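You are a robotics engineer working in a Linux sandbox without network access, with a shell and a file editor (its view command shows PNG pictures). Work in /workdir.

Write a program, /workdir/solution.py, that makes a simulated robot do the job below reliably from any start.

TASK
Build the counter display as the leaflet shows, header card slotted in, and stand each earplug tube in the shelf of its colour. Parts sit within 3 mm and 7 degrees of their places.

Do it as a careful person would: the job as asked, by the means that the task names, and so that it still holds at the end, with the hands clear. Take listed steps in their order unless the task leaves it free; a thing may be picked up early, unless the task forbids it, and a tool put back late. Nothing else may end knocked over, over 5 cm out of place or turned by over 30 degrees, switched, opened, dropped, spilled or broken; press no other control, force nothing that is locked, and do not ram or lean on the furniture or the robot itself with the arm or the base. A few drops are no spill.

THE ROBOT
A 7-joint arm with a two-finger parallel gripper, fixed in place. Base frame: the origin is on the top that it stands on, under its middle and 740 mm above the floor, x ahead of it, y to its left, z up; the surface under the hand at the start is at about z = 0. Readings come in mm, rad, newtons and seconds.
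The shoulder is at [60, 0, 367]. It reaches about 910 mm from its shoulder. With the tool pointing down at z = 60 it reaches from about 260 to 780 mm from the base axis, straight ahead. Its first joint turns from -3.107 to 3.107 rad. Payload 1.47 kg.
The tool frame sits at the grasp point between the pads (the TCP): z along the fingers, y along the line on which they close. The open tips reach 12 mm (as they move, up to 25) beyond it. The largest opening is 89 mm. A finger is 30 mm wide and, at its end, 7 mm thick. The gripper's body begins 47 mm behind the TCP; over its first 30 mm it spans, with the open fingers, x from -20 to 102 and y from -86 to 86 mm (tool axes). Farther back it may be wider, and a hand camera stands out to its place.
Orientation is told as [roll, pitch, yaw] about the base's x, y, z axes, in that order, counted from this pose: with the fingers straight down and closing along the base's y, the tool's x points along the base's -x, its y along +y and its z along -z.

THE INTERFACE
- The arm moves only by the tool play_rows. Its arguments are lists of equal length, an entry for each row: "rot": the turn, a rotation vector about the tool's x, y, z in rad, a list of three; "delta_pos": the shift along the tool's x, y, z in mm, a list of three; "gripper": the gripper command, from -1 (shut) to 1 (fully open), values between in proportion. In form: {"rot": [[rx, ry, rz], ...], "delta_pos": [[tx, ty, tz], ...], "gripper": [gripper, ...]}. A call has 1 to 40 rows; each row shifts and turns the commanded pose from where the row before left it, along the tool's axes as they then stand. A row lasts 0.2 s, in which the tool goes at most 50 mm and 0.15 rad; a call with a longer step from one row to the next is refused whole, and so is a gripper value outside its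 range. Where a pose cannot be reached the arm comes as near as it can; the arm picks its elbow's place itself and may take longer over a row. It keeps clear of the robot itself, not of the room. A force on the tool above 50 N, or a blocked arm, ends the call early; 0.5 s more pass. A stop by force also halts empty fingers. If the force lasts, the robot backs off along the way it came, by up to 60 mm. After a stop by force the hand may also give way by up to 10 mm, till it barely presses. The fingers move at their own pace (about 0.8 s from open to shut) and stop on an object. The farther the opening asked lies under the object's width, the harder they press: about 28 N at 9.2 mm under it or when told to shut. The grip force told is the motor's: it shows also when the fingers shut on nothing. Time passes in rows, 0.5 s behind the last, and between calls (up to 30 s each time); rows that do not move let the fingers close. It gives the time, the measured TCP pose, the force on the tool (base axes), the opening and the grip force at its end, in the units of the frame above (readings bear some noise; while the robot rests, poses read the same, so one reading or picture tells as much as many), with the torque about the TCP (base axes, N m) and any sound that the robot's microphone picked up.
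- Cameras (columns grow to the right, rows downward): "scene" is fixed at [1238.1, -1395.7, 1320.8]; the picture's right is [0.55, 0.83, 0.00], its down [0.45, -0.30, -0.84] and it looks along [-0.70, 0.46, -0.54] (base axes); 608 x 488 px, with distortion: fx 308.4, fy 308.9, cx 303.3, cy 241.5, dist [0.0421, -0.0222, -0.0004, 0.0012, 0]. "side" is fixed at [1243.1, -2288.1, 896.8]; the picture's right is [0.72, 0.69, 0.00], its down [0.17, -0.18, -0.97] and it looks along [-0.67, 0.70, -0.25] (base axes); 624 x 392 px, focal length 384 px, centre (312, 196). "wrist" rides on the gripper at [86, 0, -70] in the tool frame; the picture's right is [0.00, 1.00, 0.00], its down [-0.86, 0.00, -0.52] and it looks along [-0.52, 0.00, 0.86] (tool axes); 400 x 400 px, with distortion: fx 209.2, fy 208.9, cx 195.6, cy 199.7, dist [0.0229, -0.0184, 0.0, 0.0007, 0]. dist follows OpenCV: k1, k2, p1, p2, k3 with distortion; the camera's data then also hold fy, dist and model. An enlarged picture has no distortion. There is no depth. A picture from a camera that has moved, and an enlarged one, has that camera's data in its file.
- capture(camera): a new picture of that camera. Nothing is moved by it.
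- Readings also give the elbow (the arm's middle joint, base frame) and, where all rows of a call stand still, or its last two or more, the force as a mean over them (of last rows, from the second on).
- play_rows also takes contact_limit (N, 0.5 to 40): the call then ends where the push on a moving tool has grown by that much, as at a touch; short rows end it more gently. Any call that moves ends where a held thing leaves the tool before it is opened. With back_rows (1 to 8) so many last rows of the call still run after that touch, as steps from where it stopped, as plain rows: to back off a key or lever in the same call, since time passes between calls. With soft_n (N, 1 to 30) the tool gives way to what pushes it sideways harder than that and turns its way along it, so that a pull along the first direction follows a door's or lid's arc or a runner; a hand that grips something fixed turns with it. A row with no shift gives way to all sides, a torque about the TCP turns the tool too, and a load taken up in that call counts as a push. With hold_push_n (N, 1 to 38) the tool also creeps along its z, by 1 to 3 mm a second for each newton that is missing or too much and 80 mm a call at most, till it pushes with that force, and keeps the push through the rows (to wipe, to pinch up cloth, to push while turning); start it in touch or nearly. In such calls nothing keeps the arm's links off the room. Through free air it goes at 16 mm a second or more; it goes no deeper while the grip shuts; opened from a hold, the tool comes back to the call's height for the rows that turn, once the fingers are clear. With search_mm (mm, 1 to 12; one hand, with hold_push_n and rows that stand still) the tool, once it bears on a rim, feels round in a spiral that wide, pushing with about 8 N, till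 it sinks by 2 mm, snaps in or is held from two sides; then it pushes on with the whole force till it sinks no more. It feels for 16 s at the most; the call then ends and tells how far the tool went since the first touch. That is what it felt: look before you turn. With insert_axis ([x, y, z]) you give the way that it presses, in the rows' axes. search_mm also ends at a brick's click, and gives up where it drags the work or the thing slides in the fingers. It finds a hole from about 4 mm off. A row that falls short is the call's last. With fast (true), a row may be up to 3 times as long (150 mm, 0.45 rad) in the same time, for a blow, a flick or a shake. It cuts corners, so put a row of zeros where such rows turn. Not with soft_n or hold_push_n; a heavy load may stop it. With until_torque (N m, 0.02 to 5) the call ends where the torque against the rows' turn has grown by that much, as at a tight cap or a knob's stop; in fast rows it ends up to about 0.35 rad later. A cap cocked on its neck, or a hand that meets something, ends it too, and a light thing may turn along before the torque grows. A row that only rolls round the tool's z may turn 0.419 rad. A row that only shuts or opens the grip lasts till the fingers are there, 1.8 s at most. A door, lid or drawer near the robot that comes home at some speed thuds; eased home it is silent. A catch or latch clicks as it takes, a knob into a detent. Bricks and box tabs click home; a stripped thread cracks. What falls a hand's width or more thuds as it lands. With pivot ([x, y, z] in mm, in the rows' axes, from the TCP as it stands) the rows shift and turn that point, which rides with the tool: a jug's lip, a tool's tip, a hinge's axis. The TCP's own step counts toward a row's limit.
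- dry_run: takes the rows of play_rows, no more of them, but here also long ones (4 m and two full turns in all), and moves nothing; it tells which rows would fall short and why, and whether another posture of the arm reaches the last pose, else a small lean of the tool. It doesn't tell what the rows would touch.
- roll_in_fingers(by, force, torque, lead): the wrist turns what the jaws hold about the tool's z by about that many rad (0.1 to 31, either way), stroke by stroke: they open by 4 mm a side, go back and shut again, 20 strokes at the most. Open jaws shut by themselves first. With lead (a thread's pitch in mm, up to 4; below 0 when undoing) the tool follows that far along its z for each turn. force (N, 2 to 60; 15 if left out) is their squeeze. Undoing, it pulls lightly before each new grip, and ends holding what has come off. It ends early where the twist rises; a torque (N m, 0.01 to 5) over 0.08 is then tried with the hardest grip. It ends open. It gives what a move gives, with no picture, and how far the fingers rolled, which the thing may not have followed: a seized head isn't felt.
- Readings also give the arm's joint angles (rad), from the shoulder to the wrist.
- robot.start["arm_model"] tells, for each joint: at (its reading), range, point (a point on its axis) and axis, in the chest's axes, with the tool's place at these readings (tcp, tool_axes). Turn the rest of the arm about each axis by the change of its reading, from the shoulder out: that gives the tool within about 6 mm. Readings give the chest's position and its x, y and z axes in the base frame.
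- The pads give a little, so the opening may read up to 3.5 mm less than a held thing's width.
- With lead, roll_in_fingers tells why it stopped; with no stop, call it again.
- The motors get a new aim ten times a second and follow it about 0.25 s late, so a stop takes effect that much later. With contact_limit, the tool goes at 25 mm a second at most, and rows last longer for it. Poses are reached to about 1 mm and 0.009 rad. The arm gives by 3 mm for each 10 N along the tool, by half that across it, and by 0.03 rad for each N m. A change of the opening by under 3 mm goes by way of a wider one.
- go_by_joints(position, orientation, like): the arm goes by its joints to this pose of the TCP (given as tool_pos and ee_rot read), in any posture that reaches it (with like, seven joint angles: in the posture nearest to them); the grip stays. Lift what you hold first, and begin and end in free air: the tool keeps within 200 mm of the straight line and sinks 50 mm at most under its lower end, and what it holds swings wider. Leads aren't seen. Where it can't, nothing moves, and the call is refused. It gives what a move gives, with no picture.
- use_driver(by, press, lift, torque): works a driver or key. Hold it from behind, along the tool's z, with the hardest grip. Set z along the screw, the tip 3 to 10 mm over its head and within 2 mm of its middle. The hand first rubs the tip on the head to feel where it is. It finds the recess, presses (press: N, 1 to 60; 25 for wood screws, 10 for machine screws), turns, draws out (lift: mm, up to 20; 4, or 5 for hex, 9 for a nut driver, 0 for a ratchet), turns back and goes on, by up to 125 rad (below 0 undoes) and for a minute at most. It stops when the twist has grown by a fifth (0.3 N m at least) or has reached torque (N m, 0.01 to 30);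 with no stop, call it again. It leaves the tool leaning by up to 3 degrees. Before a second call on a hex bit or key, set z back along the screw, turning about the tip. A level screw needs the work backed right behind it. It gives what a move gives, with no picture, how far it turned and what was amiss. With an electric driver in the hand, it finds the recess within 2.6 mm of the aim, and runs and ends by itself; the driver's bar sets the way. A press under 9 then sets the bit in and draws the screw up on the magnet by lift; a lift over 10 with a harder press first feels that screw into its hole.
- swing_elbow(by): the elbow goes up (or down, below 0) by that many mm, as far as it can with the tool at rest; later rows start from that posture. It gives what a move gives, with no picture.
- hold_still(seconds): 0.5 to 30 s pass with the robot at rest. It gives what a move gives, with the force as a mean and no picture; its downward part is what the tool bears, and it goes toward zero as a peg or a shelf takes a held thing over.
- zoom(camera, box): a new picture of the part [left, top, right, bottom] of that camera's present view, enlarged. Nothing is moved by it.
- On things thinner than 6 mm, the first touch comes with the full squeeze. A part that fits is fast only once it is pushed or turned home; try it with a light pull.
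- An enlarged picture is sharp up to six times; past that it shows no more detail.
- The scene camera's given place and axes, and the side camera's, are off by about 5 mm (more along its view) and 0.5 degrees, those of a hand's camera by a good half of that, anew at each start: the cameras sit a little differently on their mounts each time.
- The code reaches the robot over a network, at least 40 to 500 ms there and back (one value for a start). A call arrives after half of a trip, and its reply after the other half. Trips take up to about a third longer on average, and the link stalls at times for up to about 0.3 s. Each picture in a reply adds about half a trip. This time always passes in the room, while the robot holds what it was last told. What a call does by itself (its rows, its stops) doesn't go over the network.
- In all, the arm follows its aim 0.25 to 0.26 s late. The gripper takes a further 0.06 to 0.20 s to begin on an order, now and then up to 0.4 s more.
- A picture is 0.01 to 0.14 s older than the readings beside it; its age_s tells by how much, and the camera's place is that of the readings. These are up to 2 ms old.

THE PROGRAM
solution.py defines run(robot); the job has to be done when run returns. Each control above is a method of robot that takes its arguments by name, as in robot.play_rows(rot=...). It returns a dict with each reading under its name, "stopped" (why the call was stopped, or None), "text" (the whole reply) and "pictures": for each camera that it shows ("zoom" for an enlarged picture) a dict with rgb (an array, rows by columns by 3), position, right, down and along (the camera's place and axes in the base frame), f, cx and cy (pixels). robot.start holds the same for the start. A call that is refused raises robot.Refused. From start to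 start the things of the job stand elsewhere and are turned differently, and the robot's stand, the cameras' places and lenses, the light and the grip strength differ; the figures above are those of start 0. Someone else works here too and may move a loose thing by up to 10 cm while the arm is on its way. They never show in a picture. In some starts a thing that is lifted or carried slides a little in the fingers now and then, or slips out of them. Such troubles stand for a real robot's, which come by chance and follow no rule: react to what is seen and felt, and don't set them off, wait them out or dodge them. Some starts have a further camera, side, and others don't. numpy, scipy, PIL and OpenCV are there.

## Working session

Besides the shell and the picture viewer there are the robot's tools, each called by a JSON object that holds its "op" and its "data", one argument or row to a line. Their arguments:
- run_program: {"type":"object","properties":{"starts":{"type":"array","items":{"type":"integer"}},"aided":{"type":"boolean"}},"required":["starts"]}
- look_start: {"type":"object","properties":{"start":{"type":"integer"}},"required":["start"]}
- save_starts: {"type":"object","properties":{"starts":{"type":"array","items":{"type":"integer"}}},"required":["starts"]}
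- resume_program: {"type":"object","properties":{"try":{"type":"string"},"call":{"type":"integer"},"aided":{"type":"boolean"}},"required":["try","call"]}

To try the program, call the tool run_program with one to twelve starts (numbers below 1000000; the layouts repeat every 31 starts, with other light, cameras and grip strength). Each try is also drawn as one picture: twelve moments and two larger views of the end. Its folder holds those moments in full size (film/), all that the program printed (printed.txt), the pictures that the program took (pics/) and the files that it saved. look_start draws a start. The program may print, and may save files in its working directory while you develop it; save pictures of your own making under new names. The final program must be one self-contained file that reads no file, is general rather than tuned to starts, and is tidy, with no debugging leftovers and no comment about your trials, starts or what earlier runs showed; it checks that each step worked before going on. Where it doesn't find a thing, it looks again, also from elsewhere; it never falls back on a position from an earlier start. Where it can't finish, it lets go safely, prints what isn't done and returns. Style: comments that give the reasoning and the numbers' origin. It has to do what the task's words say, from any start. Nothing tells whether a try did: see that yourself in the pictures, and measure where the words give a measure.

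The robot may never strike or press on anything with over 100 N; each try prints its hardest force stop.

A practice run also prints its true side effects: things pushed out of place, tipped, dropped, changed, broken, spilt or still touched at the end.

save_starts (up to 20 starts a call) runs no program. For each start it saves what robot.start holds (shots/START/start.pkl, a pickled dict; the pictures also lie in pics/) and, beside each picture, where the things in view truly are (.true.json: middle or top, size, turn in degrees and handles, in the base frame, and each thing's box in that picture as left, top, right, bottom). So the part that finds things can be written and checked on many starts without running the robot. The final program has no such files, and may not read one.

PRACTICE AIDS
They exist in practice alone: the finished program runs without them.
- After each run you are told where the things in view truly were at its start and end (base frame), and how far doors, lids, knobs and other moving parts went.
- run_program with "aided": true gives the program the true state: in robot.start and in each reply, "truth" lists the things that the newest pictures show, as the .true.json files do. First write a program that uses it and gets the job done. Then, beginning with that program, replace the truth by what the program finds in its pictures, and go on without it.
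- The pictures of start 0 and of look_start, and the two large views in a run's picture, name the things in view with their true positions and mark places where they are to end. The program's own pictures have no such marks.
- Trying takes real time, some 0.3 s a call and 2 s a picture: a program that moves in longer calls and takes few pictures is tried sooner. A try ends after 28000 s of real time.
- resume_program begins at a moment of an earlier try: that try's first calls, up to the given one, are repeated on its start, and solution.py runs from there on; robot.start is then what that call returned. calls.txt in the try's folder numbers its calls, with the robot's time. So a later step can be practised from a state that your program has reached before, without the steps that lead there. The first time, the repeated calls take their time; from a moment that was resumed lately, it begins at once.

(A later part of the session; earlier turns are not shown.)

```bash
cd /workdir && cat src/h_work.py
```

```text
# ---------------------------------------------------------------------------
# Moving about and looking
# ---------------------------------------------------------------------------
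class Scout:
    """Takes the hand from place to place and keeps the world up to date from what it sees."""

    def __init__(self, robot):
        self.robot, self.arm = robot, Arm(robot)
        self.raw = robot.start["pictures"]["wrist"]
        self.lens = Lens(self.raw, self.arm.tool)
        self.world, self.surveys = None, 0
        self.held, self.hold = None, None  # the thing in the fingers, and how it sits there

    def moving_boxes(self):
        """The hand and what it holds, in the tool's frame, with room for that to slide by 15 mm."""
        boxes = hand_boxes(self.arm.opening)
        for slide in (0, 15) if self.held else ():
            boxes += self.held.boxes.at(pose(slide * EZ) @ inv(self.hold.tool))
        return boxes

    def obstacles(self):
        """Before the board is known, anything may stand on the table."""
        return self.world.solids(self.held) + self.world.floor if self.world else ROBOT_BOXES + TABLE.grown(200)

    def ghosts(self):
        """A lost part may still be about where it was."""
        parts = self.world.parts if self.world else ()
        return sum((part.boxes.at(part.last) for part in parts if part.pose is None and part.last is not None), NOTHING)

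    def room(self, tools, enough):
        """How far the hand and its load stay from everything, for each of the tool's poses."""
        return self.moving_boxes().clearance(tools, self.obstacles(), enough)

    def ladder(self, T, q):
        """Poses and postures above this one, as far up as the way is free; the high ones lie nearer mid-reach."""
        heights = np.array([0, 25, 55, 90, 140, 200])
        inward = unit(T[:3, 3] * [1, 1, 0]) * np.clip(480 - np.hypot(*T[:2, 3]), -100, 100) / 400
        rungs = np.array([shifted(T, h * EZ + max(0, h - 90) * inward) for h in heights])
        postures = np.tile(q, (len(rungs), 1))
        reached = self.arm.kinematics.solve(rungs, postures, np.arange(len(rungs)), WITHOUT_SWING)
        room = self.room(rungs, 2.5)
        free = np.logical_and.accumulate(reached & (room > room[0] - 1.5) | (heights == 0))
        return heights[free], rungs[free], postures[free]

    def travel(self, target):
        """Straight up, over by the joints and straight down, no higher than is needed to pass everything by 15 mm."""
        arm, kinematics = self.arm, self.arm.kinematics
        (goal,), (reached,) = kinematics.inverse(target)
        if not reached:
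            raise NoWay("a pose is out of reach")
        moving, obstacles, most = self.moving_boxes(), self.obstacles() + self.ghosts(), 1.0
        (rises, up, starts), (falls, down, ends) = self.ladder(arm.aim, arm.joints), self.ladder(target, goal)
        for pair in sorted(np.ndindex(len(up), len(down)), key=lambda pair: rises[pair[0]] + falls[pair[1]]):
            a, b = starts[pair[0]], ends[pair[1]]
            way = kinematics.forward(np.linspace(a, b, 3 + int(np.abs(b - a).max() / 0.03)))[0]
            if (room := moving.clearance(way, obstacles, 15).min()) > most:
                most, (i, j) = room, pair
            if most >= 15:
                break
        if most == 1.0:
            if arm.aim[2, 3] > 280:
                raise NoWay("there is no free way")
            self.rise()
            return self.travel(target)
        if i:
            arm.glide(*up[1:i + 1])
        # Short stretches keep the arm's own way close to the one that was checked.
        for q in np.linspace(arm.joints, ends[j], 1 + int(np.ceil(np.abs((ends[j] - arm.joints) / STRETCH).max())))[1:-1]:
            arm.jump(kinematics.forward(q[None])[0][0], q)
        arm.jump(down[j], ends[j])
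        if j:
            arm.glide(*down[j - 1::-1])

    def rise(self):
        """Out of an awkward posture: as far up as the arm gets, and then into an easy one above everything."""
        arm = self.arm
        arm.move(raised(arm.aim, 300 - arm.aim[2, 3]), step=5, contact_limit=10)
        bearing = np.arctan2(arm.aim[1, 3], arm.aim[0, 3])
        easy = level(0, 0, bearing) @ pose((450, 0, 350), tool_axes(0))
        arm.jump(easy, arm.kinematics.inverse(easy)[0][0])

    def picture(self, around=None):
        """The wrist camera's whole view or, enlarged, the part around some points."""
        self.arm.play([], rest=1)  # a picture may be older than the last move
        size = np.array(self.raw["rgb"].shape[1::-1])
        low, high = np.zeros(2), size
        if around is not None:
            local = apply(inv(self.arm.tool @ self.lens.mount), around)
            pixels = local[:, :2] / np.maximum(local[:, 2:], 1) * self.raw["f"] + [self.raw["cx"], self.raw["cy"]]
            pixels = np.clip(pixels, 0, size)
            width = np.clip(np.ptp(pixels, axis=0).max() + 50, 100, size.min())
            low = np.clip((pixels.min(0) + pixels.max(0) - width) / 2, 0, size - width)
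            high = low + width
        reply = self.robot.zoom(camera="wrist", box=[int(v) for v in (*low, *high)])
        return Picture(reply["pictures"]["zoom"], self.lens, self.arm.tool, self.arm.opening)

    def view(self, camera, target, headings=None, around=None):
        """A picture of the target from about the given place, or None if the hand can't get there."""
        headings = np.arange(16) * np.pi / 8 if headings is None else headings
        axes = np.array([tool_axes(heading, tilt) for heading in headings for tilt in np.arange(-0.3, 1.01, 0.13)])
        outward = unit(camera * [1, 1, 0]) * np.sign(480 - np.hypot(*camera[:2]))
        for shift in range(0, 200, 30):
            tools = np.array([pose(camera + shift * outward - R @ self.lens.mount[:3, 3], R) for R in axes])
            # The fingers fill the lower part of the picture, so the target is put above its middle.
            seen = unit(np.array([apply(inv(tool @ self.lens.mount), target) for tool in tools]))
            off = np.arccos(np.clip(seen @ unit(np.array([0, -0.25, 1])), -1, 1))
            q, reached = self.arm.kinematics.inverse(tools)
            free = self.moving_boxes().clearance(tools, self.obstacles() + self.ghosts() + ROBOT_BOXES.grown(10), 18) >= 18
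            cost = np.where(reached & free & (off < 0.35) & (q[:, 3] > 0.6) & (q[:, 3] < 3.05),
                            3 * off + np.abs(q[:, 2]) + 0.15 * np.abs(q - self.arm.joints).sum(1), np.inf)
            if cost.min() < np.inf:
                try:
                    self.travel(tools[cost.argmin()])
                    return self.picture(around)
                except NoWay:
                    continue
        return None

    def views(self, board, pairs, **options):
        """Pictures for pairs of a camera's place and a target in the board's frame."""
        pictures = [self.view(apply(board, camera), apply(board, target), **options) for camera, target in pairs]
        return [picture for picture in pictures if picture]

    def overview(self, board, shift=0.0):
        """Two rows of places above the board, from which everything is seen from several sides."""
        places = ((330, -170), (330, 70), (140, 70), (140, -170), (-60, -170), (-60, 70), (-260, 70), (-220, -60))
        return self.views(board, [((x + shift, y + shift / 2, 390), (0.95 * x, 0.5 * y - 20, 0)) for x, y in places])

    def get_bearings(self):
        """Finds the board, measures the camera's mounting on it, reads the leaflet and finds the loose things."""
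        self.arm.open_to(FULL_OPENING)
        self.arm.move(shifted(self.arm.aim, max(0, 400 - self.arm.aim[2, 3]) * EZ))
        pictures, board = [], None
        for bearings in ((0.7, 0.0, -0.7), (-1.4, -0.35, 0.35, 1.4), (2.1, -2.1)):
            for bearing in bearings:
                self.travel(pose((60 + 330 * np.cos(bearing), 330 * np.sin(bearing), 400), tool_axes(bearing, 0.5)))
                pictures.append(self.picture())
            self.lens.balance(pictures)
            board = find_board(pictures)
            if board is not None:
                break
        else:
            raise Failed("the board was not found")
        self.world = world = World(self.arm.kinematics, board)
        pictures += self.overview(board)
        # The mounting error turns with the hand, so views of the plinth from four sides show it.
        close = []
        for heading in np.arange(-1, 3) * np.pi / 2:
            close += self.views(board, [((20 + 90 * np.cos(heading), -50 + 70 * np.sin(heading), 300), (20, -60, 20))],
                                headings=turn_of(board)[2] + heading + np.array([-0.3, 0, 0.3]),
                                around=apply(board, block(-130, 170, -140, 90, 11, 27)))
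        world.board = world.plinth = fit(pictures + close, BOARD_SHAPES + PLINTH_SHAPES, board, SLIDING, (10, 5, 3, 2),
                                         ROBOT_BOXES, (4, 4, 6, 0.008, 0.008, 0.008), 4).pose
        self.check_plinth(close, world.hiding())
        for shift in (50, -50, None):
            hiding = world.hiding(leaflet=False)
            leaflet = find_leaflet(pictures, world.board, hiding)
            order = leaflet is not None and read_order(pictures, leaflet, hiding)
            if order:
                world.follow(leaflet, order)
                return self.locate(pictures)
            if shift:
                pictures += self.views(world.board, [((x + shift, -40, 330), (x, 230, 70)) for x in (-90, 90)])
        raise Failed("the leaflet could not be read")

    def survey(self):
        """Looks everything over anew, each time from somewhat other places."""
        self.surveys += 1
        self.arm.open_to(FULL_OPENING)
        pictures = self.overview(self.world.board, (45, 0, -45)[self.surveys % 3])
        if len(pictures) < 3:
            raise Failed("the hand can't get over the board")
        self.check_plinth(pictures, self.world.hiding(), 2.5)
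        self.locate(pictures)

    def locate(self, pictures):
        """Finds the loose shelves and tubes that are not where they were, and a side or the card if it has been lost."""
        world = self.world
        for thing in world.loose():
            if not still_there(pictures, thing, world.hiding(thing)):
                thing.lose()
        lost = [plate for plate in world.sides + [world.card] if plate.pose is None]
        for plate in lost:
            plate.pose = self.find_plate(plate, pictures)
        loose = [thing for thing in world.shelves + world.tubes if thing.pose is None]
        space = grid(np.arange(-480, 520, 7.0), np.arange(-330, 290, 7.0), np.arange(6, 150, 8.0)).reshape(-1, 3)
        search = ColourSearch(pictures, world.hiding(), apply(world.board, space))
        for drawing in DRAWINGS[:2] + [STEP_DRAWINGS]:
            search.explain(apply(world.leaflet, drawing))
        for thing in world.shelves + world.tubes + [world.card]:
            if thing.pose is not None:
                search.explain(apply(thing.pose, thing.corners), COLOURS.index(thing.colour.replace("navy", "blue")))
        for thing in loose:
            thing.pose = search.find(thing, world.match)
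        for thing in lost + loose:
            if thing.pose is not None and (thing.pose[2, 2] < 0.9999 or thing.last is not None):
                self.look_closely(thing)

    def find_plate(self, plate, pictures):
        """A side or the card is sought by its edges: where it was or may stand, toppled from there, and lying anywhere near."""
        world, random = self.world, np.random.default_rng(self.surveys)
        hiding = world.hiding()
        for other in world.sides:  # so that one side isn't taken for the other
            hiding += NOTHING if other.pose is None else other.boxes.at(other.pose).grown(6)
        search = EdgeSearch(pictures, plate, hiding)
        search.ignore((world.hiding() + SLOTS.at(world.board)).corners())
        standing = (plate.last, *world.holders(plate), *world.seats(plate)[0])
        fits = ([search.best(tipped(plate, T, 4, 0.2, random), 4.0) for T in standing]
                + [search.best(tipped(plate, plate.last, 18, 1.5, random), 7.0)]
                + [search.best(tumbled(plate, spread, random), 7.0) for spread in (50, 110)])
        if not (fits := [seen for seen in fits if plausible(search, seen)]):
            return None
        T = max(fits, key=lambda seen: seen.score).pose
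        turned_round = plate is world.card and T[:3, 0] @ plate.last[:3, 0] < 0
        return T @ pose(axes=turn(EZ * np.pi * turned_round))  # the card topples without turning round

    def look_closely(self, thing):
        """For a thing that leans or has fallen: its exact pose, and on which side its cap or its holes are."""
        middle, height = apply(thing.pose, thing.marks.mean(0)), 150 + np.ptp(thing.corners, axis=0).max() / 2
        pictures = [self.view(middle + (*offset, height), middle, around=apply(thing.pose, thing.corners))
                    for offset in circle(75, 3)]
        if pictures := [picture for picture in pictures if picture]:
            search = EdgeSearch(pictures, thing, self.world.hiding(thing))
            seen = max((self.world.match(search, T, 5.0) for T in thing.lookalikes(thing.pose)), key=lambda seen: seen.score)
            thing.pose = seen.pose if plausible(search, seen) else None

    def check_plinth(self, pictures, hiding, noise=0.0):
        """The board can slide on the table, and the plinth has some play between its corner blocks."""
        world, leeway = self.world, (3, 3, 0.1, 1e-4, 1e-4, 0.01)
        board = fit(pictures, BOARD_SHAPES, world.board, leeway, (5, 3, 1.5), hiding)
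        plinth = fit(pictures, PLINTH_SHAPES, world.plinth, leeway, (5, 3, 1.5), hiding)
        world.shift(board.pose if board.share > 0.5 and gap(board.pose, world.board)[0] > noise + 1 else world.board,
                    plinth.pose if plinth.share > 0.4 and gap(plinth.pose, world.plinth)[0] > noise else world.plinth)
```

```bash
cd /workdir && cat src/i_build.py
```

```text
# ---------------------------------------------------------------------------
# Handling the parts
# ---------------------------------------------------------------------------
# Where a thing is aimed beside its place, miss after miss: a spiral that leaves no
# point within 3.5 mm farther from an aim than the 1.5 mm that the chamfers take up.
PECKS = np.array([1.2 * np.sqrt(k) * turn(2.4 * k * EZ) @ EX for k in (0, *range(8))])


class Builder(Scout):
    def __init__(self, robot):
        super().__init__(robot)
        self.grasped = None  # how the held thing sat in the fingers when they closed
        self.aside = False  # whether the held thing is only to be put out of the way
        self.misses = 0     # how often it has not gone into its place
        self.stale = False  # whether something may have moved since the last survey
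        self.doubted = []   # poses at which a close look did not show what a survey had found

    def look_again(self, thing, frame):
        """The thing's pose from close by, just before the grasp: someone may have moved it."""
        picture, hiding = self.picture(apply(frame, thing.corners)), self.world.hiding(thing)
        random, middle = np.random.default_rng(0), apply(frame, thing.marks.mean(0))
        spread = np.linspace(0, 1, 3000)[:, None]
        turns = spread * random.normal(0, 0.12, (3000, 1)) * EZ
        if isinstance(thing, Tube) and frame[2, 2] > 0.99:  # an upright tube looks the same however it is turned
            turns *= 0
        guesses = moved(frame, spread * random.normal(0, 14, (3000, 3)) * [1, 1, 0], turns, middle)
        seen = EdgeSearch([picture], thing, hiding).best(guesses, 3.0, FLAT)
        if seen.share > thing.sure and coloured_share([picture], thing, seen.pose, hiding) > 0.5:
            return seen.pose
        if seen.sought < 25 or any(apart(thing, frame, T) < 6 for T in self.doubted):
            return frame
        self.doubted.append(frame)
        thing.lose()
        raise Failed(f"the {thing} is no longer where it was seen")

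    def pick(self, thing, grasp, aside):
        """Takes the thing up, unless it turns out to lie so differently that the grasp needs planning anew."""
        arm, hold = self.arm, grasp.hold
        planned = grasp.frame @ grasp.approach
        self.world.failed.append(planned)
        arm.open_to(grasp.opening)
        self.travel(backed(planned))
        # The camera lies between the fingers' planes, so a plate held by its faces shows only its edge.
        thing.pose = grasp.frame if hold.width < 6 else self.look_again(thing, grasp.frame)
        tool = thing.pose @ grasp.approach
        far, turned = gap(tool, planned)
        if far > 3 or turned > 0.08:
            self.world.failed.pop()
            return
        arm.jump(backed(tool, 30), arm.joints)
        arm.move(tool, step=5, contact_limit=5)
        reached = gap(arm.tool, tool)[0] < 2.5
        if reached:
            arm.open_to(0)
        # The pads give, so the opening reads up to 3.5 mm less than the width.
        if not reached or not max(1.5, hold.width - 3.5) < arm.opening < hold.width + (1.5 if hold.square else 5):
            thing.lose()
            arm.open_to(grasp.opening)
            arm.move(backed(tool), step=15)
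            raise Failed(f"the fingers did not get hold of the {thing}")
        self.hold = hold._replace(tool=hold.tool @ pose((inv(tool) @ arm.tool)[:3, 3] * [1, 0, 1]))
        self.held, self.grasped, self.aside, self.misses, arm.holding = thing, self.hold, aside, 0, arm.opening
        heights = np.arange(LIFT, 140, 20)
        clear = self.room([raised(arm.aim, h) for h in heights], 3) > 2
        arm.move(raised(arm.aim, heights[clear.argmax()]), step=7)
        self.world.failed.pop()
        # Whatever leant on it has fallen.
        self.stale |= any(thing.boxes.clearance([thing.pose], other.boxes.at(other.pose), 3)[0] < 2
                          for other in self.world.loose() if other is not thing)

    def note_drop(self):
        """The search for what has slipped out begins under the hand."""
        thing, T, self.held = self.held, self.arm.tool @ inv(self.hold.tool), None
        thing.pose = raised(T, self.world.height_at(T[:3, 3]) - apply(T, thing.corners)[:, 2].min())
        thing.lose()

    def look_in_hand(self):
        """Measures how the thing sits in the fingers.

        When the grip fails for a moment, the thing falls a little and swings between the pads."""
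        thing, tool, random, count = self.held, self.arm.tool, np.random.default_rng(0), 30000
        edgeways = self.hold.width < 6
        if self.arm.opening > self.hold.width + 1.5:  # it has rolled and wedges the fingers apart
            self.hold = self.hold._replace(square=False)
        if edgeways and thing is self.world.card:
            return
        expected, grip, closing = tool @ inv(self.hold.tool), apply(tool, (0, 0, 12)), tool[:3, 1]
        down = unit(closing[2] * closing - EZ)
        # Where the pads grip only a narrow strip, it can also roll about that.
        strip, rolls = (tool[:3, 0], 0.0) if edgeways or isinstance(thing, Tube) else (expected[:3, 0], 1.0)
        swing, roll = random.standard_cauchy((2, count, 1))
        shifts = random.exponential(6, (count, 1)) * down + np.cross(random.laplace(0, 2, (count, 3)), closing)
        guesses = moved(expected, shifts, thing.swing * swing * closing + 0.04 * rolls * roll * strip,
                        grip + random.normal(0, 7, (count, 3)))
        guesses[0] = expected
        pads = apply(tool, grid((-14, -5, 5, 14), [0], tip_reach(self.hold.width) - np.array([0, 15]))).reshape(-1, 3)

        def unlikeliness(poses):
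            motions = poses @ inv(expected)
            turned, shift = np.linalg.norm(turn_of(motions), axis=1), placed(motions, grip[None])[:, 0] - grip
            fall = np.maximum(shift @ down, 0)
            stray = np.linalg.norm(shift - np.outer(fall, down), axis=1) / (1 + 8 * turned)
            outside = np.maximum(thing.boxes.distance(placed(inv(poses), pads)).min((1, 2)), 0)
            return (3 * np.log1p(turned / 0.03) + 1.5 * np.log1p(fall / 2) + 3 * np.log1p(stray ** 2)
                    + (shift @ closing / 0.6) ** 2 + outside ** 2)

        edges = thing.edges
        if edgeways:  # only the short edges across a side's steps tell anything
            edges = edges[np.abs(edges[:, 3]) > 0.9] * np.append(np.ones(14), 2).astype(np.float32)
        points = placed(guesses[:12], edges[:, :3]).reshape(-1, 3)
        picture = self.picture(points[(points - grip) @ tool[:3, 0] > 0] if edgeways else points)
        seen = EdgeSearch([picture], thing, edges=edges).best(guesses, 2.0, (1, 0.3, 1, rolls, 1, 0),
                                                              np.column_stack([strip, closing, np.cross(strip, closing)]), unlikeliness)
        if apart(thing, seen.pose, expected) > (1.5 if isinstance(thing, Tube) else 2.5):  # less is the picture's own error
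            self.hold = self.hold._replace(tool=inv(seen.pose) @ tool)

    def choose_place(self, final=True):
        """The thing's seat, else a free spot; if it can't be laid down properly, it is lowered as it hangs."""
        thing, world = self.held, self.world
        hanging = lies(thing, TOOL_DOWN @ self.hold.tool[:3, :3].T, 30)
        place, _ = world.best_place(thing, self.hold, world.seats(thing) if final and not self.aside else None,
                                    lambda: world.spots(thing, LIES[type(thing)] * final + hanging), world.solids(thing))
        if place is None:
            raise Failed(f"there is no place for the {thing} as it is held")
        return place

    def put(self, place):
        """Sets the held thing down there, unless it has slid so far that the place has to be chosen anew."""
        arm, thing, world, before = self.arm, self.held, self.world, self.hold.tool
        world.failed.append(place.pose @ before)
        clear = thing.depth + thing.unseen_slide + 12
        hovers = [shifted(place.pose @ before, world.board[:3, :3] @ (0, y, clear + 18)) for y in (0, -8)]  # off the posts
        self.travel(hovers[(self.room(hovers, 10) + 20 * arm.kinematics.inverse(hovers)[1]).argmax()])
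        self.look_in_hand()
        far, turned = gap(before, self.hold.tool)
        if far > 4 or turned > 0.08 or (place.final and not self.hold.square):
            world.failed.pop()
            return
        tool = shifted(place.pose @ self.hold.tool, world.board[:3, :3] @ PECKS[self.misses % len(PECKS)])
        above = raised(tool, clear)
        arm.jump(above, arm.joints)
        touched = arm.move(raised(tool, -10), step=3, contact_limit=4)
        # If it stops early wherever it is aimed, it may have slid unseen: the inspection will tell.
        within = place.within + thing.unseen_slide * (self.misses >= len(PECKS))
        if within < np.inf and not (touched and -6 < self.press_home(tool) < within):
            if arm.tool[2, 3] < tool[2, 3]:  # it hangs higher than the picture seemed to show
                self.hold = self.grasped
            arm.move(raised(arm.aim, max(0, above[2, 3] + 18 - arm.aim[2, 3])), step=7)
            self.check_display([self.picture()])
            self.misses += 1
            if self.misses % len(PECKS) == 0:
                raise Failed(f"the {thing} did not go into its place")
            world.failed.pop()
            return
        world.failed.pop()
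        self.let_go(place.pose)
        if place.final:
            thing.placed = True
            self.inspect(thing)
        else:  # it may roll, turn or topple
            thing.lose()
            thing.put_downs += 1
            self.stale = True

    def press_home(self, tool):
        """A push takes the thing over the chamfers.  Tells how far above its place it stays."""
        arm = self.arm
        left = arm.tool[2, 3] - tool[2, 3]
        while left > 1.2:
            arm.play([arm.aim], rest=5, hold_push_n=12, insert_axis=(-EZ @ arm.aim[:3, :3]).tolist())
            arm.play([], rest=1)
            before, left = left, arm.tool[2, 3] - tool[2, 3]
            if before - left < 4.5:  # the arm's own give is 3.6 mm
                break
        return left

    def let_go(self, T):
        """The fingers open as wide as there is room for, and draw back along themselves."""
        arm, thing, width = self.arm, self.held, self.hold.width
        roomy = hand_boxes(min(width + SLACKS[0], FULL_OPENING)).clearance([raised(arm.aim, 2)], self.world.solids(thing), 3)[0] > 2
        thing.pose, self.held = T, None
        arm.open_to(width + SLACKS[not roomy])
        arm.move(backed(raised(arm.aim, 1), 30), step=8)
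        arm.move(backed(arm.aim, BACK_OFF - 30))

    def check_display(self, pictures):
        """The plinth has play between its corner blocks and the shelves on their tabs: measures them anew."""
        world = self.world
        carried = self.moving_boxes().at(self.arm.tool) if self.held else NOTHING
        self.check_plinth(pictures, world.hiding(self.held) + carried)
        for shelf in world.shelves:
            if shelf.placed:
                seen = EdgeSearch(pictures, shelf, world.hiding(shelf, self.held) + carried).best(shelf.pose, 1.5, FLAT)
                if seen.share > shelf.sure and seen.sought > 200 and apart(shelf, seen.pose, world.seat(shelf)) < 3.5:
                    motion = seen.pose @ inv(shelf.pose)
                    for thing in [shelf] + world.tubes:
                        if thing.placed and thing.colour == shelf.colour:
                            thing.pose = motion @ thing.pose

    def inspect(self, *things):
        """Looks at the display from the front and confirms that these things sit as they should."""
        world = self.world
        self.arm.open_to(FULL_OPENING)
        pictures = self.views(world.board, [((0, -160, 280), (0, 0, 70))],
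                              around=apply(world.board, np.vstack([block(-150, 150, -130, 0, 11, 20), (0, 57, 150)])))
        if not pictures:
            raise Failed("the hand can't get in front of the display")
        self.check_display(pictures)
        for thing in [thing for thing in things if not self.sits(thing)]:
            seat = thing.pose
            self.look_closely(thing)
            if thing.pose is None or apart(thing, thing.pose, seat) > 4:
                thing.placed = False
            else:
                thing.pose = seat
        if amiss := [thing for thing in things if not thing.placed]:
            raise Failed(f"the {amiss[0]} does not sit in its place")

    def sits(self, thing):
        """Whether its edges show at its seat: within the task's 3 mm and the picture's own error."""
        picture = self.picture(apply(thing.pose, thing.corners))
        seen = EdgeSearch([picture], thing, self.world.hiding(thing)).best(thing.pose, 2.0, FLAT)
        return seen.share > 0.55 * thing.sure and apart(thing, seen.pose, thing.pose) < 5
```

```bash
cd /workdir && cat src/g_plan.py src/j_run.py
```

```text
# ---------------------------------------------------------------------------
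# Ways to hold each part and to put it down.  A hold is the tool's pose in the part's frame.
# In a square hold the pads come down parallel to the part; from any other hold, in which
# the pads turn the part as they close, it is only put down again, somewhere handier.
# ---------------------------------------------------------------------------
Hold = collections.namedtuple("Hold", "tool width square")
Holds = collections.namedtuple("Holds", "tools costs width span")  # span: the width that open fingers must clear
SLACKS = (13.0, 8.0)  # by how much the fingers open wider than that: as a rule, and where it is tight


def pad_tips(width):
    return np.array([(x, y, tip_reach(width)) for x in (-15, 15) for y in (-width / 2, width / 2)])


def squared(tool, middle):
    """What becomes of a hold when the pads close; `middle` is a point midway between the gripped faces."""
    grip, closing = apply(tool, (0, 0, 18)), tool[:3, 1]
    k = np.abs(closing).argmax()
    grip[k] = middle[k]
    return pose(grip, turning(closing, np.eye(3)[k] * np.sign(closing[k])) @ tool[:3, :3]) @ pose((0, 0, -18))


def on_face(face, width, x, tilt, depth, roll=0.0):
    """The tool comes down on a face and closes along its y; the higher finger gets `depth` below it."""
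    axes = tool_axes(0, tilt, roll)
    tips = pad_tips(width) @ axes.T
    higher = max(tips[0::2, 2].min(), tips[1::2, 2].min())
    return face @ pose((x - tips[:, 0].mean(), -tips[:, 1].mean(), -depth - higher), axes)


def face_holds(kind, faces, width, xs, tilts, depths, rolls=(0.0,), cost=0.0, offset=0.0):
    """Those of all combinations in which only the pads touch the part.  Deep and central ones are best.

    With an offset the hand keeps that far to the side to which it is rolled, and the pads draw the part over."""
    options = list(itertools.product(faces, xs, tilts, depths, rolls))
    tools = np.array([on_face(face, width, *rest) @ pose(-offset * np.sign(rest[-1]) * EY) for face, *rest in options])
    costs = np.array([cost + (x / 40) ** 2 + ((depths[0] - depth) / 6) ** 2 + abs(roll) for _, x, _, depth, roll in options])
    span = width + 2.0 * any(rolls) + 2.4 * offset
    free = np.min([hand_boxes(span + slack).clearance(tools, kind.boxes, 3) for slack in SLACKS], 0) > 0.9
    return Holds(tools[free], costs[free], width, span)


def face(middle, normal, along):
    return pose(middle, np.column_stack([along, np.cross(normal, along), normal]))


def flanks(kind, middle, along):
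    """The two faces of a side or the card round a point, each with the hand either way round."""
    half = kind.corners[-1] @ kind.normal
    return [face(middle + way * half * kind.normal, way * kind.normal, heading * along)
            for way in (1, -1) for heading in (-1, 1)]


def tube_holds(skew=0.0):
    """At any angle to its axis, with the pads' middle or, where the floor is near, with their tips.

    The pads grip from `low` upward, which as a rule leaves the lower end free for the hole."""
    tools, costs, line, tip = [], [], np.arange(-70, 70, 0.5), tip_reach(18)
    for tilt in sorted({*range(-24, 25, 2), -9, -7, 7, 9}) * np.array(0.1):
        axes = tool_axes(0, tilt)
        way = np.sign(axes[0, 2])
        shifts = [] if skew else [-axes[0, 2] * (tip - 12)]
        if abs(tilt) > 0.5:
            shifts += [way * (beyond - (way * pad_tips(18) @ axes[0]).max()) for beyond in (6.5, 4.5)]
        for (i, x), low, angle in itertools.product(enumerate(shifts), (0, 6, -8, -21), {skew, -skew}):
            axis = np.column_stack([np.full_like(line, -x), 0 * line, line]) @ axes
            gripped = line[(np.abs(axis[:, 0]) < 15) & (np.abs(axis[:, 2] - tip + 19) < 19)]
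            length = min(np.ptp(gripped), TUBE_HALF - low)
            grip = pose((0, 0, low + length / 2))
            tools.append(grip @ pose(axes=turn(EX * angle)) @ inv(grip) @ pose((x, 0, low - gripped.min()), axes))
            costs.append(max(0, 20 - length) / 12 + abs(low) / 20 + 0.3 * (0 < i == len(shifts) - 1) + (3 + 2 * skew) * bool(skew))
    return Holds(np.array(tools), np.array(costs), 18.0, 18 / np.cos(skew) + 30 * np.tan(skew))


TILTS = (0, 0.15, -0.15, 0.3, -0.3, 0.45, -0.45, 0.6, -0.6, 0.8, -0.8)
STEEP = (0, 0.35, -0.35, 0.6, -0.6, 0.8, -0.8, 0.95, -0.95)
SHELF_TOP, SHELF_BOTTOM = (face(way * SHELF_HALF * EZ, way * EZ, EX) for way in (1, -1))
SHELF_EDGES = [face(way * SHELF_HALF * EY, way * EY, EX) for way in (1, -1)]
POSTS, THIRD_TABS = (flanks(Side, (0, y, z), EZ) for y, z in ((57, 104), (43.5, 72)))
FIRST_TABS, SECOND_TABS = (flanks(Side, (0, y, z), EY) for y, z in ((-46, 19), (-8, 31.5)))
CARD_FACES, CARD_WINGS = flanks(Card, (0, 0, 40), EX), flanks(Card, (72, 0, 45), EX) + flanks(Card, (-72, 0, 45), EX)
CARD_ENDS = [face((95 * way, 0, 45), way * EX, heading * EZ) for way in (1, -1) for heading in (1, -1)]
TUBE_FLANKS = [face((TUBE_RADIUS, 0, 3.5), EX, heading * EY) for heading in (1, -1)]
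HOLDS = {
    # A side is taken over its top step, above its centre of mass, with the camera looking along the steps.
    # If it has fallen flat, it is taken across its post, aslant, so that it can be stood up; or, only
    # to bring it into the open, between its foot and a tab.
    Side: [face_holds(Side, [face((0, 17, 74), EZ, -EY)], 5, (0, -8), (0, 0.15, -0.15, 0.3, 0.45, -0.45, 0.7), (18, 14)),
           face_holds(Side, POSTS, 16, (0, 6, -6), STEEP, (9, 5), cost=2),
           face_holds(Side, THIRD_TABS, 43, (0, 4, -4), STEEP, (9, 5), cost=2),
           face_holds(Side, FIRST_TABS, 38, (0, 5, -5, 10, -10), TILTS[:9], (9, 5), cost=3),
           face_holds(Side, SECOND_TABS, 63, (0, 5, -5, 10, -10), TILTS[:9], (9, 5), cost=3)],
    # A card that has fallen flat is taken across its height, stood on end in its holder, and taken by that end.
    Card: [face_holds(Card, [face((0, 0, 80), EZ, way * EX) for way in (1, -1)], 3, (0, 45, -45), TILTS, (24,)),
           face_holds(Card, CARD_ENDS, 3, (0, 20, -20), STEEP, (30,), cost=2),
           face_holds(Card, CARD_FACES, 80, (0, 25, -25), STEEP, (12, 7, 3.2), cost=1),
           face_holds(Card, CARD_WINGS, 70, (0, 6, -6), STEEP, (12, 7, 3.2), cost=1)],
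    Shelf: [face_holds(Shelf, [SHELF_TOP], 34, (0, 22, -22, 45, -45, 66, -66), TILTS, (12, 9, 6, 3)),
            face_holds(Shelf, [SHELF_BOTTOM], 34, (0, 30, -30, 60, -60), STEEP, (13, 8), cost=2),
            face_holds(Shelf, SHELF_EDGES, 15, (0, 30, -30, 60, -60), TILTS[:7], (20, 12), cost=2),
            face_holds(Shelf, [SHELF_TOP, SHELF_BOTTOM], 34, (0, 30, -30, 60, -60), TILTS[:9], (9, 6, 3),
                       (0.1, -0.1, 0.2, -0.2, 0.28, -0.28, 0.4, -0.4), cost=3),
            face_holds(Shelf, [SHELF_TOP, SHELF_BOTTOM], 34, (0, 30, -30), TILTS[:5], (7, 5, 3),
                       (0.2, -0.2, 0.3, -0.3, 0.4, -0.4, 0.48, -0.48, 0.56, -0.56), cost=5, offset=6)],
    # A tube that lies along something is taken by its two ends: 47 mm apart, or 54 with the ring.
    Tube: [tube_holds(), tube_holds(0.3), tube_holds(0.55),
           face_holds(Tube, TUBE_FLANKS, 54, (0, 5, -5, 9, -9), [0], (15, 12.5), cost=4)._replace(width=50.0)]}

# A way to put a thing down: its poses in the board's frame, the height of what bears it, what it costs to get
# on from there, the hold that has to be free for that, and how near to its full depth it has to get.
Lie = collections.namedtuple("Lie", "poses height cost onward within")
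OPEN_SPOTS = ((BOARD_TOP, grid([-300, -210, 150, 185, 220, 255, 290], np.arange(-55, 111, 33)).reshape(-1, 2)),
              (0.0, [(x, -185) for x in range(-100, 301, 50)]))


def lies(kind, axes, cost, onward=None, spots=OPEN_SPOTS, yaws=np.arange(12) * np.pi / 6, sunk=0.0):
    corners = kind.corners @ axes.T
    under = pose(-np.append((corners.min(0) + corners.max(0))[:2] / 2, corners[:, 2].min() + sunk), axes)
    return [Lie(np.array([level(x, y, yaw, height) @ under for x, y in places for yaw in yaws]), height, cost, onward,
                sunk / 2 or np.inf) for height, places in spots]


def side_lies(way):
    onward = Hold(on_face(POSTS[1 - way], 16, 0, 0.8, 5), 16, True)
    return lies(Side, turn(-way * EY * np.pi / 2), 6, onward, OPEN_SPOTS + ((PLINTH_TOP, [(x, 0) for x in (-25, 0, 25)]),))


def card_lies(way):
    """On end in one of the holders, or flat."""
    on_end, onward = turn(way * EY * np.pi / 2), Hold(on_face(CARD_FACES[1 - way], 80, 0, 0.95, 3.2), 80, True)
    return (lies(Card, on_end, 5, None, [(23.0, [CARD_HOLDER])], (0, np.pi), 12)
            + lies(Card, on_end, 7, None, [(21.0, grid(SIDE_HOLDERS_X, (-25, 0, 25)).reshape(-1, 2))], (-np.pi / 2, np.pi / 2), 10)
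            + lies(Card, turn(way * EX * np.pi / 2), 14, onward))


def shelf_lies(way):
    """A shelf on its edge is let go at a slant, so that it drops flat.  One on its face is turned over by way of its end."""
    onward = Hold(on_face(SHELF_TOP, 34, 0, way * 0.8, 12), 34, True)
    return lies(Shelf, turn(way * EX * 0.6), 4) + lies(Shelf, turn(way * EY * np.pi / 2), 5, onward)


def tube_lies(way):
    """Laid down so that a slanting grasp from its cap's end can stand it up."""
    return lies(Tube, turn(way * EY * np.pi / 2), 5, Hold(pose((-22 * way, 0, 22), tool_axes(0, 0.7 * way)), 18, True))


LIES = {Side: side_lies(1) + side_lies(-1), Card: card_lies(1) + card_lies(-1),
        Shelf: lies(Shelf, np.eye(3), 0) + shelf_lies(1) + shelf_lies(-1)
        + lies(Shelf, turn(EX * np.pi), 12, Hold(on_face(SHELF_BOTTOM, 34, 0, 0.8, 13), 34, True)),
        Tube: lies(Tube, np.eye(3), 0) + tube_lies(1) + tube_lies(-1)}

# ---------------------------------------------------------------------------
# What stands where, and which grasps and places are free
# ---------------------------------------------------------------------------
BACK_OFF, LIFT = 55.0, 35.0  # from a grasp along the fingers, which clears every part; straight up
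PUTTING_DOWN = 4.0           # the cost of a second grasp, where a tool that leans by 1 rad costs 1
Grasp = collections.namedtuple("Grasp", "frame approach hold opening cost")
Place = collections.namedtuple("Place", "pose final within")


def backed(tools, by=BACK_OFF):
    return tools @ pose((0, 0, -by))


class World:
    def __init__(self, kinematics, board):
        self.kinematics, self.board, self.plinth = kinematics, board, board
        self.leaflet = board @ level(0, 175, 0)  # it stands behind the board; this does until it has been seen
        self.sides, self.shelves, self.tubes, self.parts = [Side("wood"), Side("wood")], [], [], []
        self.card = Card("navy")
        self.failed = []  # the tool's poses in grasps and insertions that came to nothing

    def follow(self, leaflet, order):
        """Takes the shelves' order from the leaflet."""
        self.leaflet = leaflet
        for thing, T in zip(self.sides + [self.card], self.holders(self.sides[0]) + self.holders(self.card)):
            thing.pose = T
        self.shelves = [Shelf(colour) for colour in order]
        self.tubes = [Tube(colour) for colour in order[::-1] for _ in HOLES_X]  # the top shelf first
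        self.parts = self.sides + self.shelves + [self.card]

    def holders(self, plate):
        """How the sides or the card stand in the holders that are fixed to the board."""
        places = [CARD_HOLDER] if plate is self.card else [(x, 0) for x in SIDE_HOLDERS_X]
        return [self.board @ level(*place, 0, BOARD_TOP) for place in places]

    def shift(self, board, plinth):
        """What stands on the board or the plinth goes along with it."""
        for thing in self.parts + self.tubes:
            if thing.placed:
                thing.pose = plinth @ inv(self.plinth) @ thing.pose
            elif thing.pose is not None and self.height_at(thing.pose[:3, 3]):
                thing.pose = board @ inv(self.board) @ thing.pose
        self.board, self.plinth = board, plinth

    def height_at(self, point):
        """Of the table, the board or the plinth."""
        x, y, _ = np.abs(apply(inv(self.board), point))
        return max([0.0] + [box[5] for box in (BOARD, PLINTH) if x < box[1] and y < box[3]])

    @property
    def floor(self):
        return TABLE + Boxes.of(BOARD).at(self.board)

    def solids(self, *without, leaflet=True):
        """Everything that stands on the table or the board."""
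        boxes = ROBOT_BOXES + (FITTINGS + WALL).at(self.board) + (LEAFLET_BOXES if leaflet else NOTHING).at(self.leaflet)
        for thing in self.parts + self.tubes:
            if thing.pose is not None and thing not in without:
                boxes += thing.boxes.at(thing.pose)
        return boxes

    def hiding(self, *without, leaflet=True):
        return self.solids(*without, leaflet=leaflet) + Boxes.of(BOARD).at(self.board)

    def resting(self, thing, T):
        """The nearest pose in which the thing rests squarely on what is under it."""
        middle, T = apply(T, thing.marks.mean(0)), thing.alike(T)[0]
        k = np.abs(T[2, :3]).argmax()
        T = pose(middle, turning(T[:3, k] * np.sign(T[2, k]), EZ) @ T[:3, :3]) @ pose(-thing.marks.mean(0))
        return raised(T, self.height_at(middle) - apply(T, thing.corners)[:, 2].min())

    def match(self, search, guesses, reach):
        """The pose that fits the edges best; one that rests squarely unless it fits clearly worse."""
        def sunk(poses):
            depths = self.floor.distance(placed(poses, search.thing.corners[::1 + len(search.thing.corners) // 20]))
            return 3 * np.minimum(depths.min((1, 2)) + 2, 0) ** 2

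        free = search.best(guesses, reach, penalty=sunk)
        square = search.best(self.resting(search.thing, free.pose), reach + 2, FLAT)
        # A slight tilt lasts only if something props the thing up.
        unpropped = (apart(search.thing, free.pose, square.pose) < 10
                     and search.thing.boxes.clearance([raised(square.pose, 1)], search.hiding)[0] > -1)
        return square if square.score > (0.6 if unpropped else 0.88) * free.score else free

    def seat(self, part):
        """Where a side, a shelf or the card belongs, by the leaflet."""
        if part is self.card:
            return self.plinth @ level(0, FORK_Y, 0, SLOT_FLOOR + FORK_FLOOR - NOTCH_TOP)
        if part in self.sides:
            return self.plinth @ level((SLOT_X, -SLOT_X)[self.sides.index(part)], 0, 0, SLOT_FLOOR)
        y, z = STEPS[self.shelves.index(part)]
        return self.plinth @ level(0, y, 0, SLOT_FLOOR + z + SHELF_HALF[2])

    def seats(self, thing):
        """All free poses in which the thing is in its place, and what each costs."""
        if thing in self.tubes:
            shelf = next(shelf for shelf in self.shelves if shelf.colour == thing.colour)
            seats = [shelf.pose @ pose((x, 0, SHELF_HALF[2] - HOLE_DEPTH + TUBE_HALF)) for x in HOLES_X]
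        else:
            seats = [self.seat(part) for part in (self.sides if thing in self.sides else [thing])]
        others = [other.pose for other in self.parts + self.tubes
                  if type(other) is type(thing) and other is not thing and other.pose is not None]
        seats = np.reshape([thing.alike(seat) for seat in seats if all(gap(seat, T)[0] > 15 for T in others)], (-1, 4, 4))
        # The harder place is filled first: the farther slot, and the hole that would be left between two tubes.
        if thing in self.sides:
            ease = -np.linalg.norm(seats[:, :2, 3], axis=1) / 50
        else:
            ease = np.abs(apply(inv(self.plinth), seats[:, :3, 3])[:, 0]) / 60
        return seats, ease - ease.min(initial=np.inf)

    def loose(self):
        return [thing for thing in self.parts + self.tubes if not thing.placed and thing.pose is not None]

    def in_the_way(self, part):
        """Loose things that stand where the part goes, or that the finished display would shut in."""
        display = sum((other.boxes.at(self.seat(other)) for other in self.parts), NOTHING)
        for thing in self.loose():
            room = thing.boxes.clearance([thing.pose], display, 100)[0]
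            if thing is not part and room < 100:
                solids = self.solids(*self.parts, *self.tubes) + display
                if room < 8 or (thing in self.tubes and self.grasp_costs(thing, HOLDS[Tube][0], solids)[1].min() > 2):
                    yield thing

    def spots(self, thing, ways):
        """For each way to put the thing down, the best free poses and what each costs."""
        solids, spots = self.hiding(thing), []
        for lie in ways:
            poses, taller = self.board @ lie.poses, solids.corners()[..., 2].max(1) > lie.height + 0.5
            room = thing.boxes.clearance(poses, Boxes(solids.poses[taller], solids.halves[taller]), 60)
            costs = lie.cost + ((np.linalg.norm(poses[:, :2, 3], axis=1) - 520) / 250) ** 2 + (60 - room) / 30
            poses, costs = poses[room > 18], costs[room > 18]
            if lie.onward:
                costs += self.rate(poses @ lie.onward.tool, lie.onward.width, lie.onward.width + SLACKS[0], self.solids(thing)) / 2
            best = np.argsort(costs)[:min(100, np.isfinite(costs).sum())]
            spots.append((lie, poses[best], costs[best] + PUTTING_DOWN * (1 + thing.put_downs / 2)))
        return spots

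    def rate(self, tools, width, opening, solids, above=LIFT, steepest=1.05):
        """The cost of opening or shutting the fingers at each tool pose; infinite if it can't be done.

        A pose that has failed before costs extra, so that another way gets its turn."""
        cost = np.arccos(np.clip(-tools[:, 2, 2], -1, 1)) ** 2
        cost[cost > steepest ** 2] = np.inf
        for failed in self.failed:
            cost += 2 * np.exp(-(((tools - failed)[:, :3] / [0.4, 0.4, 0.4, 12]) ** 2).sum((1, 2)))
        for poses, gape in ((tools, width), (tools, opening), (backed(tools, 25), opening), (backed(tools), opening),
                            (raised(tools, above), width)):
            if len(left := np.flatnonzero(np.isfinite(cost))):
                hand = hand_boxes(min(gape, FULL_OPENING))
                # The tips may just touch what is under them, but nothing beside them.
                room = hand.clearance(raised(poses[left], 2), solids + ROBOT_BOXES.grown(10), 8)
                height = hand.clearance(poses[left], self.floor + solids, 1.5)
                cost[left] += np.where((room > 1.5) & (height > -0.5), (8 - room) ** 2 / 60 + 2 * (1.5 - height), np.inf)
        for poses in (tools, backed(tools), raised(tools, above)):
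            if len(left := np.flatnonzero(np.isfinite(cost))):
                q, reached = self.kinematics.inverse(poses[left])
                cost[left] += np.where(reached, self.kinematics.strain(q), np.inf)
        return cost

    def best_place(self, thing, hold, seats, spots, solids, limit=np.inf):
        """The cheapest place for a thing in this hold and its cost, or None if none is under the limit."""
        opening, best = hold.width + SLACKS[-1], None
        if hold.square and seats:
            tools = seats[0] @ hold.tool
            costs = self.rate(tools, hold.width, opening, solids, thing.depth + 25, thing.steepest)
            costs += seats[1] + 1.5 * (1 - tools[:, 2, 2] ** 2)
            if costs.min(initial=np.inf) < limit:
                best, limit = Place(seats[0][costs.argmin()], True, thing.seated_within), costs.min()
        for lie, poses, prices in spots() if limit > PUTTING_DOWN else ():
            for drop in (0, 4, 8):  # the fingers may reach below the thing
                cheap = prices + drop / 4 < limit
                costs = self.rate(raised(poses[cheap], drop) @ hold.tool, hold.width, opening, solids) + prices[cheap] + drop / 4
                if costs.min(initial=np.inf) < limit:
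                    best, limit = Place(raised(poses[cheap][costs.argmin()], drop), False, lie.within), costs.min()
                    break
        return best, limit

    def grasp_costs(self, thing, holds, solids):
        """The best opening and the cost for each of the thing's frames and each hold."""
        frames, openings = thing.alike(thing.pose), np.minimum(holds.span + np.array(SLACKS), FULL_OPENING)
        tools = (frames[:, None] @ holds.tools).reshape(-1, 4, 4)
        costs = np.array([self.rate(tools, holds.width, opening, solids) + 0.4 * i for i, opening in enumerate(openings)])
        costs = costs.reshape(len(openings), len(frames), -1) + holds.costs
        return openings[costs.argmin(0)], costs.min(0)

    def plan(self, thing, aside=False, without=()):
        """The grasp that is cheapest together with the place that it allows, or None."""
        solids, frames, best, least = self.solids(thing, *without), thing.alike(thing.pose), None, np.inf
        seats, spots = None if aside else self.seats(thing), functools.cache(lambda: self.spots(thing, LIES[type(thing)]))
        for holds in HOLDS[type(thing)]:
            square = holds.span == holds.width
            if holds.costs.min() + PUTTING_DOWN * (not square) >= least:
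                continue
            openings, costs = self.grasp_costs(thing, holds, solids)
            for h in np.argsort(costs.min(0))[:120]:
                f, tool = costs[:, h].argmin(), holds.tools[h]
                if costs[f, h] >= least:
                    break
                hold = Hold(tool if square else squared(tool, np.zeros(3)), holds.width, square)
                place, cost = self.best_place(thing, hold, seats, spots, solids, least - costs[f, h])
                if place:
                    least = costs[f, h] + cost
                    best = Grasp(frames[f], tool, hold, openings[f, h], least)
        return best


# ---------------------------------------------------------------------------
# The job
# ---------------------------------------------------------------------------
def next_move(world):
    """What to take next, by which grasp, and whether it is only to be put aside; None when all is done.

    The leaflet's order is: sides, shelves from the bottom up, card, tubes."""
    steps = [world.sides, *([part] for part in world.shelves + [world.card]), world.tubes]
    wanted = next(filter(None, ([thing for thing in step if not thing.placed] for step in steps)), None)
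    if not wanted:
        return None
    known = [thing for thing in wanted if thing.pose is not None]
    if not known or (wanted[0] in world.sides and len(known) < len(wanted)):
        raise Failed(f"the {wanted[0]} was not found")
    for thing in world.in_the_way(known[0]) if known[0] in world.parts else ():
        if grasp := world.plan(thing, aside=True):
            return thing, grasp, True
    for thing in known:
        if grasp := world.plan(thing):
            return thing, grasp, False
    # Nothing can be grasped as things stand, so the neighbour that is in the way goes first.
    for thing in known:
        near = sorted((other for other in world.loose() if other is not thing),
                      key=lambda other: thing.boxes.at(thing.pose).distance(other.pose[:3, 3]).min())[:4]
        for count, other in enumerate(near, 1):
            if world.plan(thing, without=near[:count]) and (grasp := world.plan(other, aside=True)):
                return other, grasp, True
    for thing in known:
        thing.lose()
    raise Failed(f"there is no way to grasp the {known[0]}")


def build(builder):
    builder.get_bearings()
    world, troubles = builder.world, collections.Counter()
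    for _ in range(150):  # the 15 things take two steps each if all goes well
        try:
            if builder.held:
                builder.put(builder.choose_place())
            elif builder.stale:
                builder.survey()
                builder.stale = False
            elif move := next_move(world):
                builder.pick(*move)
            else:
                return builder.inspect(world.card, *world.tubes)
        except Failed as trouble:
            if isinstance(trouble, Dropped):
                builder.note_drop()
            builder.stale = builder.stale or not builder.held
            troubles[str(trouble)] += 1
            if troubles[str(trouble)] > 7 or troubles.total() > 25:
                raise
            print(f"Trying again: {trouble}.")
    raise Failed("it took too many attempts")


def give_up(builder):
    """Lays down what is in the hand, takes the hand clear and tells what is left to do."""
    world = builder.world
    try:
        for _ in range(4):
            if builder.held:
                builder.put(builder.choose_place(final=False))
        if world:
            builder.views(world.board, [((0, -100, 390), (0, 0, 0))])
    except Failed as trouble:
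        print(f"While clearing the hand: {trouble}.")
    missing = [str(thing) for thing in world.parts + world.tubes if not thing.placed] if world else []
    print("Not in place:", ", ".join(missing) or "everything")


def run(robot):
    builder = Builder(robot)
    try:
        build(builder)
        print("The display is built and filled.")
    except (Failed, robot.Refused) as trouble:
        print(f"Stopped: {trouble}.")
        give_up(builder)
```

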